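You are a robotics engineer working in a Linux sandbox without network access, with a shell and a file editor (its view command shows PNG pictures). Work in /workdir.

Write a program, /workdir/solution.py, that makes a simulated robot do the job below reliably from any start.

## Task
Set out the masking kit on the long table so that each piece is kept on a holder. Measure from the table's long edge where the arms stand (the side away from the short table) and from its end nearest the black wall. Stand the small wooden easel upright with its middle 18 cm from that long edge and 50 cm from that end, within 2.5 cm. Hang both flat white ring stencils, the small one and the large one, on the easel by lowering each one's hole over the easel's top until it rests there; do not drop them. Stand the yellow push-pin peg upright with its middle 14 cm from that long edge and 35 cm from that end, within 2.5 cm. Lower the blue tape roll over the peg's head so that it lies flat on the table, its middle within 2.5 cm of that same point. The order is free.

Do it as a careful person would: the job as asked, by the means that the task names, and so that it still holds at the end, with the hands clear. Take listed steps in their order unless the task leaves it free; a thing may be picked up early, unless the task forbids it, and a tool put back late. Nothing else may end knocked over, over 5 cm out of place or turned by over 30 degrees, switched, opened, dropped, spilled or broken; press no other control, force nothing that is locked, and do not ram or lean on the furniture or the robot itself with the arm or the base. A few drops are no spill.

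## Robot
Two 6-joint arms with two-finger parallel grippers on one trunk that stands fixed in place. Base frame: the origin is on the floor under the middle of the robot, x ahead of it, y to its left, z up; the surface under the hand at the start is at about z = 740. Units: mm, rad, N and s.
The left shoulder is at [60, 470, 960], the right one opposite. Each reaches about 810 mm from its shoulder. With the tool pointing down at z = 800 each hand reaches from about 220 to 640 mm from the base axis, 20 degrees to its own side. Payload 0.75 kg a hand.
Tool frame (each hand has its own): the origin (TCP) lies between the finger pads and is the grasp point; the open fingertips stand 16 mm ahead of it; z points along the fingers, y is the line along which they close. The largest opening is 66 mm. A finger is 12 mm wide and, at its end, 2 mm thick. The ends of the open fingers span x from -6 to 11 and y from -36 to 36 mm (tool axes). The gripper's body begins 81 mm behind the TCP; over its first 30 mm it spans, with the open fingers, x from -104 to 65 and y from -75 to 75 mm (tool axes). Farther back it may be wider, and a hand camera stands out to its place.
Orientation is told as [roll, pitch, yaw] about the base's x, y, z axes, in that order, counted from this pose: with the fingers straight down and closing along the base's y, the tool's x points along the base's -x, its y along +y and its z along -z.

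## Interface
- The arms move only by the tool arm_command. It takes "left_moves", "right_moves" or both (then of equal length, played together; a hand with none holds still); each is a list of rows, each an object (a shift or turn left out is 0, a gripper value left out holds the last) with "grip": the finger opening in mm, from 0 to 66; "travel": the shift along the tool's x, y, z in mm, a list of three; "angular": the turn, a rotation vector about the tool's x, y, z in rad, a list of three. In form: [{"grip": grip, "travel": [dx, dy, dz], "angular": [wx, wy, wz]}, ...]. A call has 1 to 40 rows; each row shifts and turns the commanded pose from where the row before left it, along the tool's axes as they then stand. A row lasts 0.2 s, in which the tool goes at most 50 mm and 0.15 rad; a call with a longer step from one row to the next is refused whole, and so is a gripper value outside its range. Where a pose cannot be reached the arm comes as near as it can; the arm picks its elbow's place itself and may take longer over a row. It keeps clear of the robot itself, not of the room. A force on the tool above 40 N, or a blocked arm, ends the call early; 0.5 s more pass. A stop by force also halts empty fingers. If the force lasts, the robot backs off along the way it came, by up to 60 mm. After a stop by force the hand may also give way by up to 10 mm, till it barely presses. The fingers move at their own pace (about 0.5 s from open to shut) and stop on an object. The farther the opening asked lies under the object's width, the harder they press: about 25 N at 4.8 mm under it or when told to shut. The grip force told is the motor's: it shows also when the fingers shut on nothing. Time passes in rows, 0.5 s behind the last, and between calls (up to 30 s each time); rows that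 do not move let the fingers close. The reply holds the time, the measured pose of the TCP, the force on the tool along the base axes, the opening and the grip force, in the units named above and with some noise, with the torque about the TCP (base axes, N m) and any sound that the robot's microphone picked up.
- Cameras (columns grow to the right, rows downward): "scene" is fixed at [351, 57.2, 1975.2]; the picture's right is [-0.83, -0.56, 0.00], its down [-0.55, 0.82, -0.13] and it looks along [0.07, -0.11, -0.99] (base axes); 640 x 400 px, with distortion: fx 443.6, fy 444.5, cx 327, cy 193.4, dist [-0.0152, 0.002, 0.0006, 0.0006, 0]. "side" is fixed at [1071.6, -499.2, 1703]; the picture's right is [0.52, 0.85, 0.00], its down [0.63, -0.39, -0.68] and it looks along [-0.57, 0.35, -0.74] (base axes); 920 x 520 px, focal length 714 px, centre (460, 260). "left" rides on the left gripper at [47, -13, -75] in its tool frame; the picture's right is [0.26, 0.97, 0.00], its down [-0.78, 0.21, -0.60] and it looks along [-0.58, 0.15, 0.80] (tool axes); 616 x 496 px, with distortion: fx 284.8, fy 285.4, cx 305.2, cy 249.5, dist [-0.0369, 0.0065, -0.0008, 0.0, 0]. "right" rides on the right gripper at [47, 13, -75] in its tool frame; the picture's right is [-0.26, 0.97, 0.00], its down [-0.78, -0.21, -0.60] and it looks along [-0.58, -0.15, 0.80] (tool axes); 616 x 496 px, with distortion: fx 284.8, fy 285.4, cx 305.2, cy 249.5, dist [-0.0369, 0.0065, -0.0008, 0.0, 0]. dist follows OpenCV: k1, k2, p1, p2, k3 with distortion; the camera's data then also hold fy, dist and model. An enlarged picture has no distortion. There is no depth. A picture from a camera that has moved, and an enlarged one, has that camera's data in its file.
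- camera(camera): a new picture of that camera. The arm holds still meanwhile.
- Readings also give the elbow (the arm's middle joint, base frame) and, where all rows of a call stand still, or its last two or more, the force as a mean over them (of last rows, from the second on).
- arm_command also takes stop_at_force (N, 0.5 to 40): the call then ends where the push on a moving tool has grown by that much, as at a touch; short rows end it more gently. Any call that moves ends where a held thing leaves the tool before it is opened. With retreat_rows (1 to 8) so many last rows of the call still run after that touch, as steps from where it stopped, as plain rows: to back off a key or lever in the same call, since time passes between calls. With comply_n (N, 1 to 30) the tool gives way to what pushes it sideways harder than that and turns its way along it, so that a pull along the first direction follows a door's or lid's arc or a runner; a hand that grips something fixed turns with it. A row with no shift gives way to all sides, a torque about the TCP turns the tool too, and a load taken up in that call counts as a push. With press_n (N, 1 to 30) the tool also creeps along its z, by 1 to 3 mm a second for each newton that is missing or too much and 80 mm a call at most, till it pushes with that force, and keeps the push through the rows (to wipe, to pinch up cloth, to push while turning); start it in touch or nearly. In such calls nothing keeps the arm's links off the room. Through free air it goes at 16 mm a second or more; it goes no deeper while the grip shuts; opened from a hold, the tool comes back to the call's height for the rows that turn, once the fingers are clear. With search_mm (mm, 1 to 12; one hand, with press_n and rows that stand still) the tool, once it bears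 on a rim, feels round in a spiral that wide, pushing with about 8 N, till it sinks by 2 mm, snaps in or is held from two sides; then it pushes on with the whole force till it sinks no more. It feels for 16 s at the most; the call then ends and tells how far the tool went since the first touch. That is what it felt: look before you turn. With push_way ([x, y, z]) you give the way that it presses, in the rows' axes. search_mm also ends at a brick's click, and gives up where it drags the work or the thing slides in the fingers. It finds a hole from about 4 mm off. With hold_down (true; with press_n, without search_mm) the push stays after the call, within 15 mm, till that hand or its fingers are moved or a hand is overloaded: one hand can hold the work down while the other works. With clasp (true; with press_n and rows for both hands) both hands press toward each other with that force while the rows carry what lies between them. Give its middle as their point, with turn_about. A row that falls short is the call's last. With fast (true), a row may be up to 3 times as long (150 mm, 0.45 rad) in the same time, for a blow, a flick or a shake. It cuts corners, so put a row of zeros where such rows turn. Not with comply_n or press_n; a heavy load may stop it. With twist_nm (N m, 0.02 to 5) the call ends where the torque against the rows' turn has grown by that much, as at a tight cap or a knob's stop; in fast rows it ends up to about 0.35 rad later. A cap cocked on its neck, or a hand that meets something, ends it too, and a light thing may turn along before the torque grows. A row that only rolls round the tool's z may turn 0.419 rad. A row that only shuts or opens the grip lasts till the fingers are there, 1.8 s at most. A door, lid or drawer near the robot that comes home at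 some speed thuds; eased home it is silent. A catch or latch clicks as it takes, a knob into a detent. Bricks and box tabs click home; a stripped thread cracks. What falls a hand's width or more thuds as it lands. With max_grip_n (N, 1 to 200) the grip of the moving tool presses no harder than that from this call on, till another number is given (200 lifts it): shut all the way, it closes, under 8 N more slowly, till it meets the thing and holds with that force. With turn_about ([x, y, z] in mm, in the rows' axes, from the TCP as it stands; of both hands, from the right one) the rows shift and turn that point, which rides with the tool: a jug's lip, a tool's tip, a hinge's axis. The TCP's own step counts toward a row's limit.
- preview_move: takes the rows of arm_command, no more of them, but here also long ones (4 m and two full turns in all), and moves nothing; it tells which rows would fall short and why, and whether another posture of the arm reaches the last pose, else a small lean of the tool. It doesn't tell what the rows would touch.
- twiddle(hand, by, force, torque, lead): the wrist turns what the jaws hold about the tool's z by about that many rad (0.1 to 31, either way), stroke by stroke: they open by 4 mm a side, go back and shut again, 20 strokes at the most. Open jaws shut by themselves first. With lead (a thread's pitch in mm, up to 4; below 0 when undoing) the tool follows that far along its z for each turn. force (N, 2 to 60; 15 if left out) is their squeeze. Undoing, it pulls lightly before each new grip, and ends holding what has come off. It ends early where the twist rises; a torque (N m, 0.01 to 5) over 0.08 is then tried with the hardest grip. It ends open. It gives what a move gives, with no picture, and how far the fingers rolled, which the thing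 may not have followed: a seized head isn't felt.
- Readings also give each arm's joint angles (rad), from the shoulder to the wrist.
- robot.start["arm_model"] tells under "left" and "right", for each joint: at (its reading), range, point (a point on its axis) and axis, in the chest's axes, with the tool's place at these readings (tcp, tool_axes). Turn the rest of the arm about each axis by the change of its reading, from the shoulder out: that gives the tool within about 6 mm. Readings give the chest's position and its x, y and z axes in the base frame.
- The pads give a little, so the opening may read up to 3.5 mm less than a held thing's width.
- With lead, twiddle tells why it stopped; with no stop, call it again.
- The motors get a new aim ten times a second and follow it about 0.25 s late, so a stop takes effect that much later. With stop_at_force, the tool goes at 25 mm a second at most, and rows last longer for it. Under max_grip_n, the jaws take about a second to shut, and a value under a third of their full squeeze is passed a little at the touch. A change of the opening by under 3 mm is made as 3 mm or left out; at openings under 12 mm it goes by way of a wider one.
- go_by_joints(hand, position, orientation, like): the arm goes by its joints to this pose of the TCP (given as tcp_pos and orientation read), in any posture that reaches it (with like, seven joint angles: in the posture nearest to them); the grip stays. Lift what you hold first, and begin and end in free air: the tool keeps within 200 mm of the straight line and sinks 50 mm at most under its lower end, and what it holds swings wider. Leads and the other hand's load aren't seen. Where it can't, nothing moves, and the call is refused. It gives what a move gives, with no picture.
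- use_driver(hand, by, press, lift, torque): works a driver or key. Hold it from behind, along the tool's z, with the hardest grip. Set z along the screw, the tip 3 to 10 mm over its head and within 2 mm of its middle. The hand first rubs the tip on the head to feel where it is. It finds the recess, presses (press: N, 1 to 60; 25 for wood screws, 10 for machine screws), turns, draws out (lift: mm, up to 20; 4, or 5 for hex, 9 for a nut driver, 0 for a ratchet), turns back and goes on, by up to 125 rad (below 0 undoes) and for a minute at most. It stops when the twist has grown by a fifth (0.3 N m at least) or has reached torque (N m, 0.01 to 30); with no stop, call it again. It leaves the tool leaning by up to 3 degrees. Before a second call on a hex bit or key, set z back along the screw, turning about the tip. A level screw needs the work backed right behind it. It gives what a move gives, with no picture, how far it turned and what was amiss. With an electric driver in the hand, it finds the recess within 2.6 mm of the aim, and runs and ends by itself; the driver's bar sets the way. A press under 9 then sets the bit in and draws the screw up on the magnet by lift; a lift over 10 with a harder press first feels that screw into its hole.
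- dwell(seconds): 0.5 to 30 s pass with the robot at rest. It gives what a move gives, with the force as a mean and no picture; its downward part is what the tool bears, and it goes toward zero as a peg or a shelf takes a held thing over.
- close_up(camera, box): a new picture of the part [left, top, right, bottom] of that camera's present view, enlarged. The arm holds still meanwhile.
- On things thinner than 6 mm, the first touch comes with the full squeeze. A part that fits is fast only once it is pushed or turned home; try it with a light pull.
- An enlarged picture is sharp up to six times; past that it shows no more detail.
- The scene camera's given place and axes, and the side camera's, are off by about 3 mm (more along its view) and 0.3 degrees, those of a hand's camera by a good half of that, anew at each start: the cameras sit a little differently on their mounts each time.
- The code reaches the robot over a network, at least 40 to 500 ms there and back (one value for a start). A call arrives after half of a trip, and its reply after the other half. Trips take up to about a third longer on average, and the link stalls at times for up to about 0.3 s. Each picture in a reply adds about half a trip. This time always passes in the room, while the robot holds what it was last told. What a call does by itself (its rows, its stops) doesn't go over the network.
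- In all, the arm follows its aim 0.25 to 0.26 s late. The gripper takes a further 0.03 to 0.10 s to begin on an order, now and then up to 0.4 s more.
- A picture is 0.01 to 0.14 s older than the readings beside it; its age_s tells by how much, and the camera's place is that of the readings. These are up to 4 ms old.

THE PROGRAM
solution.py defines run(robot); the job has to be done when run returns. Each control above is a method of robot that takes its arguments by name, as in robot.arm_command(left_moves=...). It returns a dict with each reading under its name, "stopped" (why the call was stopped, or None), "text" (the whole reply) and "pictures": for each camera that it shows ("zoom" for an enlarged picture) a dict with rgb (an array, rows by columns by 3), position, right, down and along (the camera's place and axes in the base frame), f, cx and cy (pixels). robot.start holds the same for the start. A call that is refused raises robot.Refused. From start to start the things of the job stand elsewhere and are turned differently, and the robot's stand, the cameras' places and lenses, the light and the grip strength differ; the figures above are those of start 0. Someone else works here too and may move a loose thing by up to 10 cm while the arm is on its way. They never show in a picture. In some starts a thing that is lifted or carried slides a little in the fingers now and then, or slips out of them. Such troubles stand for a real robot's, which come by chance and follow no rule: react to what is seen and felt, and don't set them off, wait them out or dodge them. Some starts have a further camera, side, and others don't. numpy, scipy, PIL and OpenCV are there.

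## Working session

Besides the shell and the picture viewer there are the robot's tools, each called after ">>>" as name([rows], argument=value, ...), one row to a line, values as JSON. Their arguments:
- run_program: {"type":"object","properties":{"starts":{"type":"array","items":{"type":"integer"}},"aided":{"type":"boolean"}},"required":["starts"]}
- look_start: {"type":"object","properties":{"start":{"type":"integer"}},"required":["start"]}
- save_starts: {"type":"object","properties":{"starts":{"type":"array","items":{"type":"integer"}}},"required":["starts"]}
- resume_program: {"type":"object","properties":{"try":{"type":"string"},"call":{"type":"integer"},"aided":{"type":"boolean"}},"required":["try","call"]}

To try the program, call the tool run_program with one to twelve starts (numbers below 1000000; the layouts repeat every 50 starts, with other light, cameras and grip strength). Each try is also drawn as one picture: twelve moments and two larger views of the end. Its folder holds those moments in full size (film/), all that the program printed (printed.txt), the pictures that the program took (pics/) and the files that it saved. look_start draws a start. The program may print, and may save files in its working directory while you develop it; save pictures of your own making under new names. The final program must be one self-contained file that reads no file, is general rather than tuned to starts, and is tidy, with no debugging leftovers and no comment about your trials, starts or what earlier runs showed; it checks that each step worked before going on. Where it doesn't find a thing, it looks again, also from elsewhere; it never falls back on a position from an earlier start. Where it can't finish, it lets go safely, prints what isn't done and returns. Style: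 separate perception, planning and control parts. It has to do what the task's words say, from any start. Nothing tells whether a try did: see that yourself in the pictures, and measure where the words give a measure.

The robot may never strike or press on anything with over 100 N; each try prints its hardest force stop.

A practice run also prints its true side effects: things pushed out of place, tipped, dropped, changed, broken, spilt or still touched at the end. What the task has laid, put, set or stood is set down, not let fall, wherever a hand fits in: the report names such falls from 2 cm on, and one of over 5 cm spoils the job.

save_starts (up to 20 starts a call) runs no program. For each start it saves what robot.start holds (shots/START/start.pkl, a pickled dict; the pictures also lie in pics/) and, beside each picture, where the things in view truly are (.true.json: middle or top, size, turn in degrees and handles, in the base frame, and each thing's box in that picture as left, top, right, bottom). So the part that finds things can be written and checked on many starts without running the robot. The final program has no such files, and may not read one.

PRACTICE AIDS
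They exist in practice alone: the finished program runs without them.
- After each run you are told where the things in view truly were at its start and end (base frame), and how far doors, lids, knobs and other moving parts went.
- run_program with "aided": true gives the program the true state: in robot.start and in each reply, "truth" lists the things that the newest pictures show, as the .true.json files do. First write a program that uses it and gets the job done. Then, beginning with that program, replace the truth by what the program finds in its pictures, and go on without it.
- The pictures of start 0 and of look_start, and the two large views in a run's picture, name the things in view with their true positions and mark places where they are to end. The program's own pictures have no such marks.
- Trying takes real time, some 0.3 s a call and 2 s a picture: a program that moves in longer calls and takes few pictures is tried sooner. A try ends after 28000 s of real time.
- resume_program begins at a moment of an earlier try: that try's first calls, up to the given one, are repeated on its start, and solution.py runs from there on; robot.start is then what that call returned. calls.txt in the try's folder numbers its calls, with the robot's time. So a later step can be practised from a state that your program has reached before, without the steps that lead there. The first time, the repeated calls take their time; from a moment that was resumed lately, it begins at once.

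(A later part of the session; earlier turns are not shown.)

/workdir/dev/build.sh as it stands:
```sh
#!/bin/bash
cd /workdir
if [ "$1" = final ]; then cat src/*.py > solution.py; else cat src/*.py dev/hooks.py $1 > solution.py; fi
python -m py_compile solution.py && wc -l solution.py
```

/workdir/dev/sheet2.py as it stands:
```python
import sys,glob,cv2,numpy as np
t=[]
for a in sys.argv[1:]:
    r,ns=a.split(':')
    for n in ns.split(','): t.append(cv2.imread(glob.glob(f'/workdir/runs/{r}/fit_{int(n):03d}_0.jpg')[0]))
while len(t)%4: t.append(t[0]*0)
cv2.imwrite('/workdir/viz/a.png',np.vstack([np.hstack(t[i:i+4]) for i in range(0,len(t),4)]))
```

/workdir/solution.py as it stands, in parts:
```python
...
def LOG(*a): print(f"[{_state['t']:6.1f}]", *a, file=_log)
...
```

View /workdir/viz/a.png

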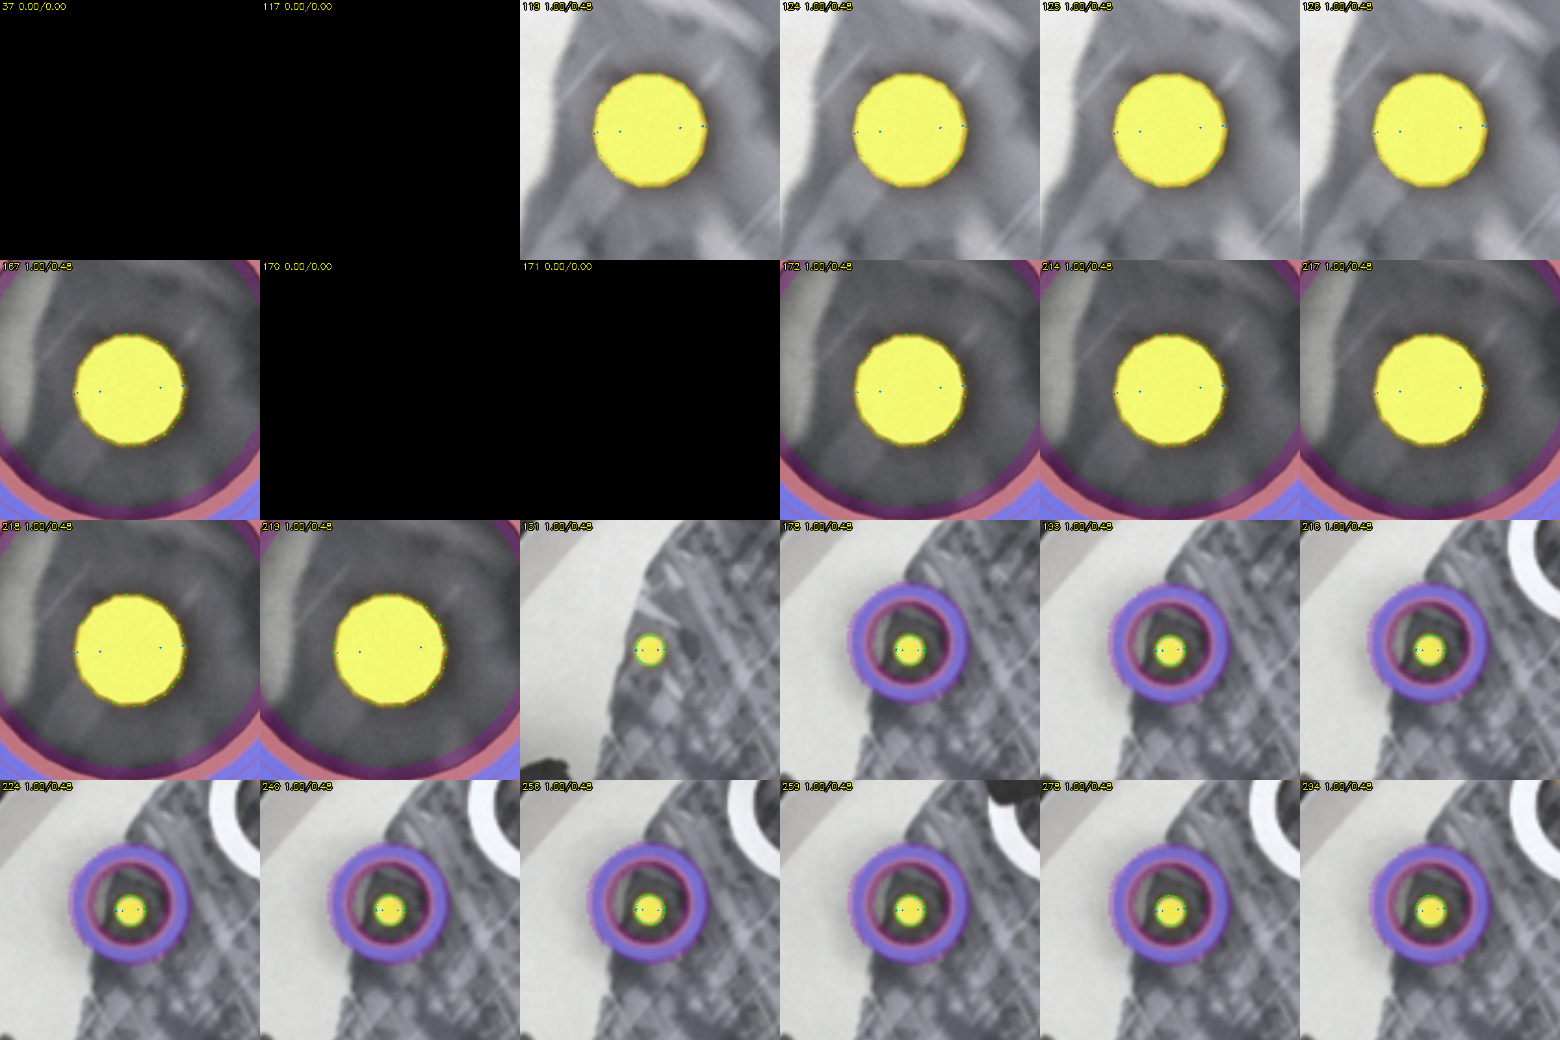

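```bash
cd /workdir; python dev/sheet2.py 028_start3105:100,101,121 028_start2232:47,48 028_start2131:146,149 027_start82:146 027_start81:89
```

```text
(no output)
```

View /workdir/viz/a.png

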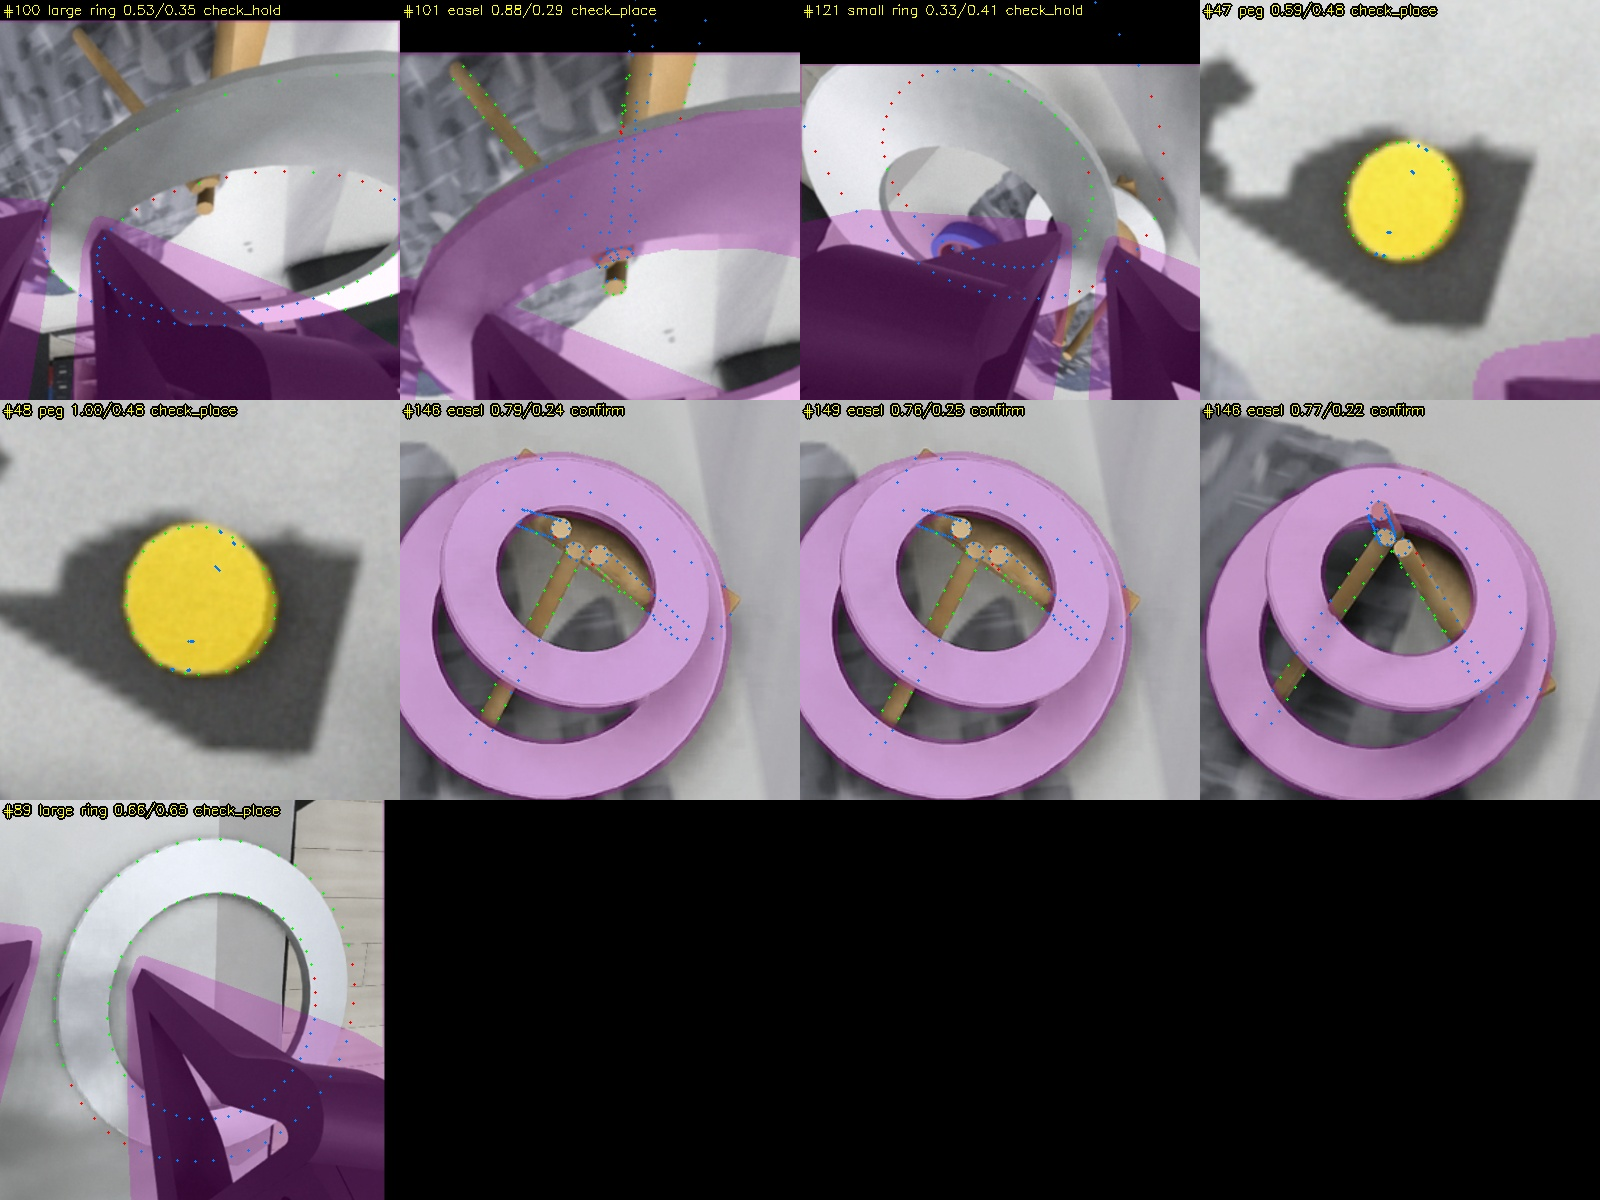

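```bash
cd /workdir; dev/build.sh final; awk 'length>100' solution.py | wc -l; grep -c "truth\|LOG\|pickle\|open(" solution.py; diff /tmp/solution_final_a.py solution.py; cp solution.py /tmp/solution_final_b.py
```

```text
1609 solution.py
0
0
316d315
<         facing = dot(sight, self.outward[some]) * sight[..., 2:] > 0
319c318,319
<         points = np.where(facing, self.near[some], self.far[some])
---
>         near_shows = dot(self.near[some] - self.far[some], outward) > 0
>         points = np.where(near_shows, self.near[some], self.far[some])
359,360c359,360
<     peg.add_rim((10.7, 29.5), (11.6, 0), 32)
<     for low, high, radius, count in ((0, 3.5, 11.6, 6), (9, 21, 6.3, 5), (27, 30, 10.6, 6)):
---
>     peg.add_rim((10.8, 29.5), (11.7, 0), 32)
>     for low, high, radius, count in ((0, 3.5, 11.8, 6), (9, 21, 6.3, 5), (27, 30, 10.8, 6)):
511c511,512
<         """A view's brightness and pattern on the table's plane, and where they can be trusted."""
---
>         """A view's brightness and pattern on the table's plane, and where they can be trusted.
>         The robot's stand is cut off generously, as its outline would pass for the table's edge."""
513,514c514,516
<         drop = view.eye[2] - TABLE_Z
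<         seen = ((sample(view.clear, pixels) > 0.99)
---
>         drop, ways = view.eye[2] - TABLE_Z, STAND - view.eye
>         stand_front = np.maximum(STAND[:, 0], view.eye[0] - drop * ways[:, 0] / ways[:, 2]).max()
>         seen = ((sample(view.clear, pixels) > 0.99) & (self.points[..., 0] > stand_front + 15)
550c552
<         some view meets the black wall or the robot's stand, so the top stands out brightly."""
---
>         some view meets the black wall or shaded floor, so the top stands out brightly."""
685c687,688
<         visible &= ~shape.covers(frame, view.eye, points + 2.5 * outward)
---
>         end_on = np.abs(dot(shape.tangent @ frame[:3, :3].T, unit(world - view.eye)))[:, 0] > 0.98
>         visible &= ~end_on & ~shape.covers(frame, view.eye, points + 2.5 * outward)
```

>>> run_program(starts=[40,41,42,43,44,45,46,47,48,49], aided=false)

```text
start 40: the program ran to its end; ended at 310 s after 231 calls; force stops 0; side effects: none; picture: runs/029_start40/film.png
truly, at the start (base frame, mm): mini easel middle [596.0, -6.0, 810.0], turned -155.0 degrees; long table far end top [655.0, 5.0, 740.0], turned -90.0 degrees; circle stencil middle [310.0, 111.0, 742.0], turned 180.0 degrees; circle stencil middle [315.0, 260.0, 742.0], turned 180.0 degrees; canvas riser middle [549.0, -295.0, 755.0], turned 4.0 degrees; masking tape roll middle [465.0, -273.0, 752.0], turned 11.0 degrees
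truly, at the end (base frame, mm): mini easel middle [460.0, 35.0, 810.0], turned -134.0 degrees; long table far end top [655.0, 5.0, 740.0], turned -90.0 degrees; circle stencil middle [456.0, 39.0, 818.0], turned -136.0 degrees; circle stencil middle [459.0, 36.0, 775.0], turned -150.0 degrees; canvas riser middle [417.0, -110.0, 755.0], turned 20.0 degrees; masking tape roll middle [415.0, -116.0, 752.0], turned 21.0 degrees
Setback: the tape roll is no longer where it was.
Done.

start 41: the program ran to its end; ended at 288 s after 232 calls; force stops 0; side effects: none; picture: runs/029_start41/film.png
truly, at the start (base frame, mm): mini easel middle [598.0, -6.0, 810.0], turned -3.0 degrees; long table far end top [605.0, -45.0, 740.0], turned -90.0 degrees; circle stencil middle [260.0, 61.0, 742.0], turned 180.0 degrees; circle stencil middle [265.0, 210.0, 742.0], turned 180.0 degrees; canvas riser middle [489.0, -377.0, 755.0], turned 142.0 degrees; masking tape roll middle [312.0, -288.0, 752.0], turned -62.0 degrees; paint cup middle [560.0, 800.0, 783.0], turned -25.0 degrees; canvas riser middle [620.0, 721.0, 755.0], turned 180.0 degrees; paint cup middle [560.0, 900.0, 783.0], turned 75.0 degrees; canvas riser middle [680.0, 724.0, 755.0], turned 180.0 degrees; paint cup middle [650.0, 890.0, 783.0], turned 113.0 degrees
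truly, at the end (base frame, mm): mini easel middle [409.0, -8.0, 810.0], turned -13.0 degrees; long table far end top [605.0, -45.0, 740.0], turned -90.0 degrees; circle stencil middle [406.0, -13.0, 818.0], turned -104.0 degrees; circle stencil middle [410.0, -8.0, 775.0], turned -153.0 degrees; canvas riser middle [365.0, -160.0, 755.0], turned 142.0 degrees; masking tape roll middle [370.0, -161.0, 752.0], turned -84.0 degrees; paint cup middle [560.0, 800.0, 783.0], turned -25.0 degrees
Done.

start 42: the program ran to its end; ended at 253 s after 220 calls; force stops 0; side effects: none; picture: runs/029_start42/film.png
truly, at the start (base frame, mm): mini easel middle [490.0, 121.0, 810.0], turned 48.0 degrees; long table far end top [605.0, -45.0, 740.0], turned -90.0 degrees; circle stencil middle [260.0, 61.0, 742.0], turned 180.0 degrees; circle stencil middle [265.0, 210.0, 742.0], turned 180.0 degrees; canvas riser middle [627.0, -91.0, 755.0], turned 162.0 degrees; masking tape roll middle [283.0, -325.0, 752.0], turned 114.0 degrees
truly, at the end (base frame, mm): mini easel middle [405.0, -10.0, 810.0], turned 32.0 degrees; long table far end top [605.0, -45.0, 740.0], turned -90.0 degrees; circle stencil middle [410.0, -17.0, 819.0], turned 136.0 degrees; circle stencil middle [407.0, -10.0, 775.0], turned 71.0 degrees; canvas riser middle [368.0, -158.0, 755.0], turned 130.0 degrees; masking tape roll middle [368.0, -163.0, 752.0], turned 90.0 degrees
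Done.

start 43: the program ran to its end; ended at 378 s after 247 calls; force stops 0; side effects: none; picture: runs/029_start43/film.png
truly, at the start (base frame, mm): mini easel middle [619.0, 97.0, 810.0], turned 155.0 degrees; long table far end top [655.0, -45.0, 740.0], turned -90.0 degrees; circle stencil middle [310.0, 61.0, 742.0], turned 180.0 degrees; circle stencil middle [315.0, 210.0, 742.0], turned 180.0 degrees; canvas riser middle [510.0, -219.0, 755.0], turned 3.0 degrees; masking tape roll middle [433.0, -304.0, 752.0], turned 2.0 degrees; paint cup middle [610.0, 800.0, 783.0], turned -25.0 degrees; paint cup middle [610.0, 900.0, 783.0], turned 75.0 degrees; canvas riser middle [670.0, 721.0, 755.0], turned 180.0 degrees
truly, at the end (base frame, mm): mini easel middle [461.0, -19.0, 810.0], turned 146.0 degrees; long table far end top [655.0, -45.0, 740.0], turned -90.0 degrees; circle stencil middle [462.0, -12.0, 817.0], turned -153.0 degrees; circle stencil middle [462.0, -17.0, 775.0], turned -160.0 degrees; canvas riser middle [416.0, -164.0, 755.0], turned 20.0 degrees; masking tape roll middle [418.0, -158.0, 752.0], turned 35.0 degrees
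Setback: the small ring is no longer where it was.
Done.

start 44: the program ran to its end; ended at 257 s after 220 calls; force stops 0; side effects: none; picture: runs/029_start44/film.png
truly, at the start (base frame, mm): mini easel middle [519.0, 90.0, 810.0], turned -179.0 degrees; long table far end top [655.0, 5.0, 740.0], turned -90.0 degrees; circle stencil middle [310.0, 111.0, 742.0], turned 180.0 degrees; circle stencil middle [315.0, 260.0, 742.0], turned 180.0 degrees; canvas riser middle [581.0, -339.0, 755.0], turned 167.0 degrees; masking tape roll middle [442.0, -352.0, 752.0], turned 134.0 degrees
truly, at the end (base frame, mm): mini easel middle [454.0, 37.0, 810.0], turned 163.0 degrees; long table far end top [655.0, 5.0, 740.0], turned -90.0 degrees; circle stencil middle [455.0, 45.0, 818.0], turned -178.0 degrees; circle stencil middle [454.0, 39.0, 775.0], turned 74.0 degrees; canvas riser middle [417.0, -114.0, 755.0], turned -135.0 degrees; masking tape roll middle [414.0, -113.0, 752.0], turned 172.0 degrees
Done.

start 45: the program ran to its end; ended at 274 s after 241 calls; force stops 0; side effects: none; picture: runs/029_start45/film.png
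truly, at the start (base frame, mm): mini easel middle [446.0, -73.0, 810.0], turned 109.0 degrees; long table far end top [655.0, 5.0, 740.0], turned -90.0 degrees; circle stencil middle [310.0, 111.0, 742.0], turned 180.0 degrees; circle stencil middle [315.0, 260.0, 742.0], turned 180.0 degrees; canvas riser middle [561.0, -209.0, 755.0], turned 15.0 degrees; masking tape roll middle [508.0, -332.0, 752.0], turned 23.0 degrees
truly, at the end (base frame, mm): mini easel middle [456.0, 33.0, 810.0], turned 120.0 degrees; long table far end top [655.0, 5.0, 740.0], turned -90.0 degrees; circle stencil middle [460.0, 38.0, 818.0], turned 179.0 degrees; circle stencil middle [458.0, 32.0, 775.0], turned 113.0 degrees; canvas riser middle [415.0, -111.0, 755.0], turned 28.0 degrees; masking tape roll middle [415.0, -115.0, 752.0], turned 87.0 degrees
Setback: the tape roll is no longer where it was.
Done.

start 46: the program ran to its end; ended at 235 s after 221 calls; force stops 0; side effects: none; picture: runs/029_start46/film.png
truly, at the start (base frame, mm): mini easel middle [491.0, 6.0, 810.0], turned -179.0 degrees; long table far end top [605.0, 5.0, 740.0], turned -90.0 degrees; circle stencil middle [260.0, 111.0, 742.0], turned 180.0 degrees; circle stencil middle [265.0, 260.0, 742.0], turned 180.0 degrees; canvas riser middle [426.0, -276.0, 755.0], turned -76.0 degrees; masking tape roll middle [344.0, -264.0, 752.0], turned -3.0 degrees
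truly, at the end (base frame, mm): mini easel middle [408.0, 42.0, 810.0], turned -165.0 degrees; long table far end top [605.0, 5.0, 740.0], turned -90.0 degrees; circle stencil middle [407.0, 50.0, 819.0], turned -119.0 degrees; circle stencil middle [409.0, 43.0, 775.0], turned 78.0 degrees; canvas riser middle [368.0, -108.0, 755.0], turned -62.0 degrees; masking tape roll middle [366.0, -111.0, 752.0], turned -5.0 degrees; paint cup middle [560.0, 850.0, 783.0], turned -25.0 degrees
Done.

start 47: the program ran to its end; ended at 249 s after 235 calls; force stops 0; side effects: none; picture: runs/029_start47/film.png
truly, at the start (base frame, mm): mini easel middle [620.0, 45.0, 810.0], turned -65.0 degrees; long table far end top [605.0, 5.0, 740.0], turned -90.0 degrees; circle stencil middle [260.0, 111.0, 742.0], turned 180.0 degrees; circle stencil middle [265.0, 260.0, 742.0], turned 180.0 degrees; canvas riser middle [480.0, -125.0, 755.0], turned 124.0 degrees; masking tape roll middle [398.0, -284.0, 752.0], turned -167.0 degrees
truly, at the end (base frame, mm): mini easel middle [407.0, 35.0, 810.0], turned -30.0 degrees; long table far end top [605.0, 5.0, 740.0], turned -90.0 degrees; circle stencil middle [404.0, 31.0, 818.0], turned -150.0 degrees; circle stencil middle [408.0, 33.0, 775.0], turned -134.0 degrees; canvas riser middle [363.0, -112.0, 755.0], turned 138.0 degrees; masking tape roll middle [366.0, -110.0, 752.0], turned -152.0 degrees; paint cup middle [560.0, 850.0, 783.0], turned -25.0 degrees
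Setback: the easel is no longer where it was.
Done.

start 48: the program ran to its end; ended at 281 s after 229 calls; force stops 0; side effects: none; picture: runs/029_start48/film.png
truly, at the start (base frame, mm): mini easel middle [610.0, 62.0, 810.0], turned 0.0 degrees; long table far end top [705.0, 5.0, 740.0], turned -90.0 degrees; circle stencil middle [360.0, 111.0, 742.0], turned 180.0 degrees; circle stencil middle [365.0, 260.0, 742.0], turned 180.0 degrees; canvas riser middle [542.0, -79.0, 755.0], turned -51.0 degrees; masking tape roll middle [507.0, -237.0, 752.0], turned 177.0 degrees
truly, at the end (base frame, mm): mini easel middle [505.0, 34.0, 810.0], turned 32.0 degrees; long table far end top [705.0, 5.0, 740.0], turned -90.0 degrees; circle stencil middle [508.0, 29.0, 818.0], turned 158.0 degrees; circle stencil middle [507.0, 34.0, 775.0], turned 145.0 degrees; canvas riser middle [466.0, -115.0, 755.0], turned -52.0 degrees; masking tape roll middle [461.0, -114.0, 752.0], turned -176.0 degrees
Setback: the easel is no longer where it was.
Done.

start 49: the program ran to its end; ended at 253 s after 221 calls; force stops 0; side effects: none; picture: runs/029_start49/film.png
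truly, at the start (base frame, mm): mini easel middle [541.0, 121.0, 810.0], turned -177.0 degrees; long table far end top [605.0, -45.0, 740.0], turned -90.0 degrees; circle stencil middle [260.0, 61.0, 742.0], turned 180.0 degrees; circle stencil middle [265.0, 210.0, 742.0], turned 180.0 degrees; canvas riser middle [568.0, -68.0, 755.0], turned -48.0 degrees; masking tape roll middle [444.0, -297.0, 752.0], turned -32.0 degrees
truly, at the end (base frame, mm): mini easel middle [410.0, -11.0, 810.0], turned 150.0 degrees; long table far end top [605.0, -45.0, 740.0], turned -90.0 degrees; circle stencil middle [415.0, -5.0, 818.0], turned -131.0 degrees; circle stencil middle [412.0, -12.0, 775.0], turned 74.0 degrees; canvas riser middle [363.0, -160.0, 755.0], turned -77.0 degrees; masking tape roll middle [366.0, -160.0, 752.0], turned -38.0 degrees; paint cup middle [560.0, 800.0, 783.0], turned -25.0 degrees
Done.
```

```bash
cd /workdir && cmp solution.py /tmp/solution_final_b.py && echo same && wc -l solution.py && ls runs | tail -12 && for s in 40 43 45 47 48; do echo "== $s"; cat runs/029_start$s/printed.txt; done; grep -nE "open\(|pickle|truth|imwrite|\.save\(" solution.py
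```

```text
same
1609 solution.py
028_start3000
028_start3105
029_start40
029_start41
029_start42
029_start43
029_start44
029_start45
029_start46
029_start47
029_start48
029_start49
== 40
Setback: the tape roll is no longer where it was.
Done.
== 43
Setback: the small ring is no longer where it was.
Done.
== 45
Setback: the tape roll is no longer where it was.
Done.
== 47
Setback: the easel is no longer where it was.
Done.
== 48
Setback: the easel is no longer where it was.
Done.
```

View /workdir/runs/029_start43/film.png

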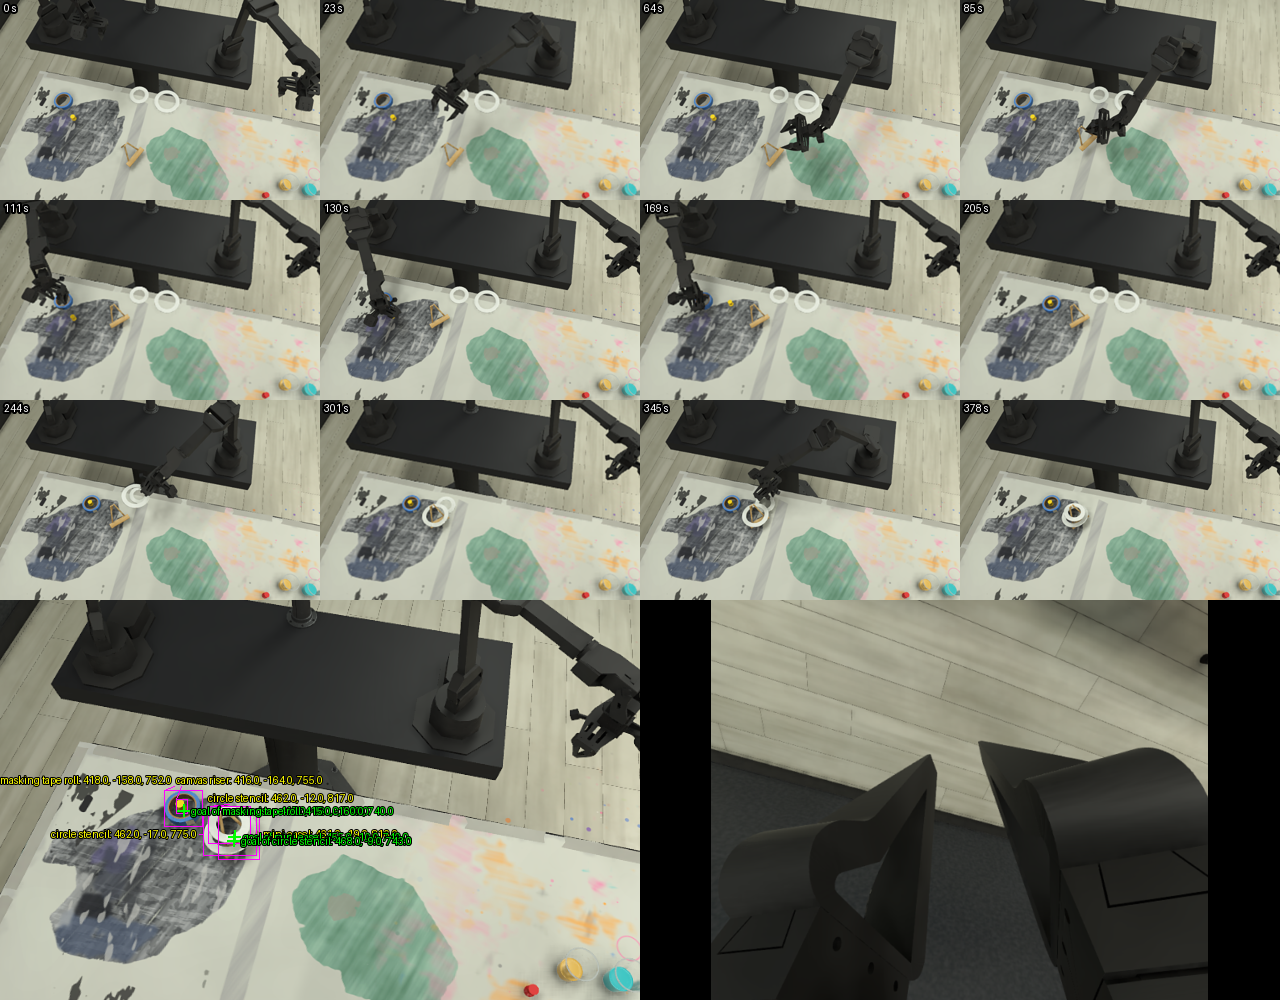

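View /workdir/runs/029_start47/film.png

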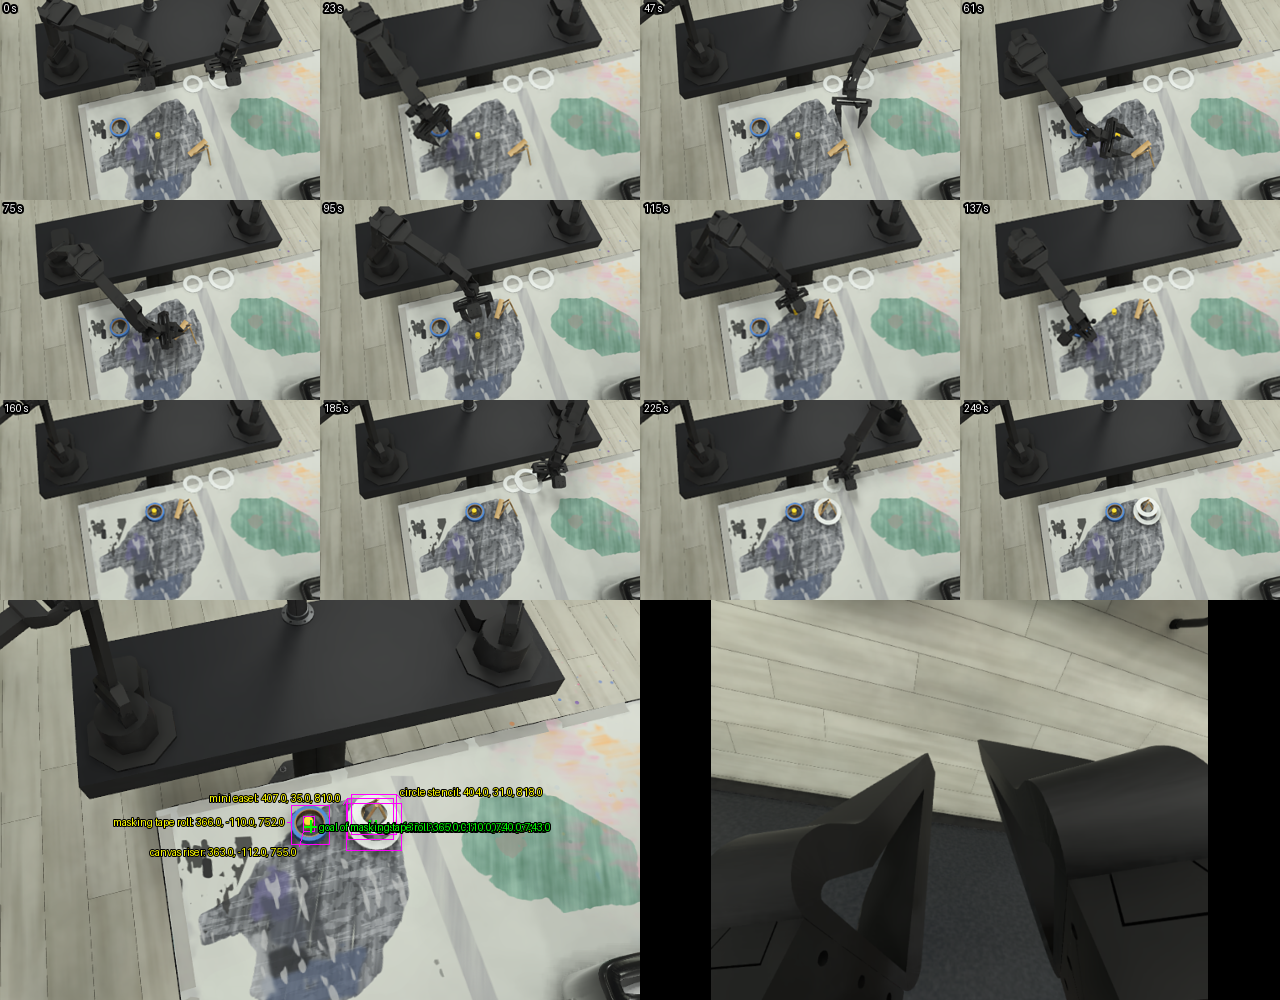

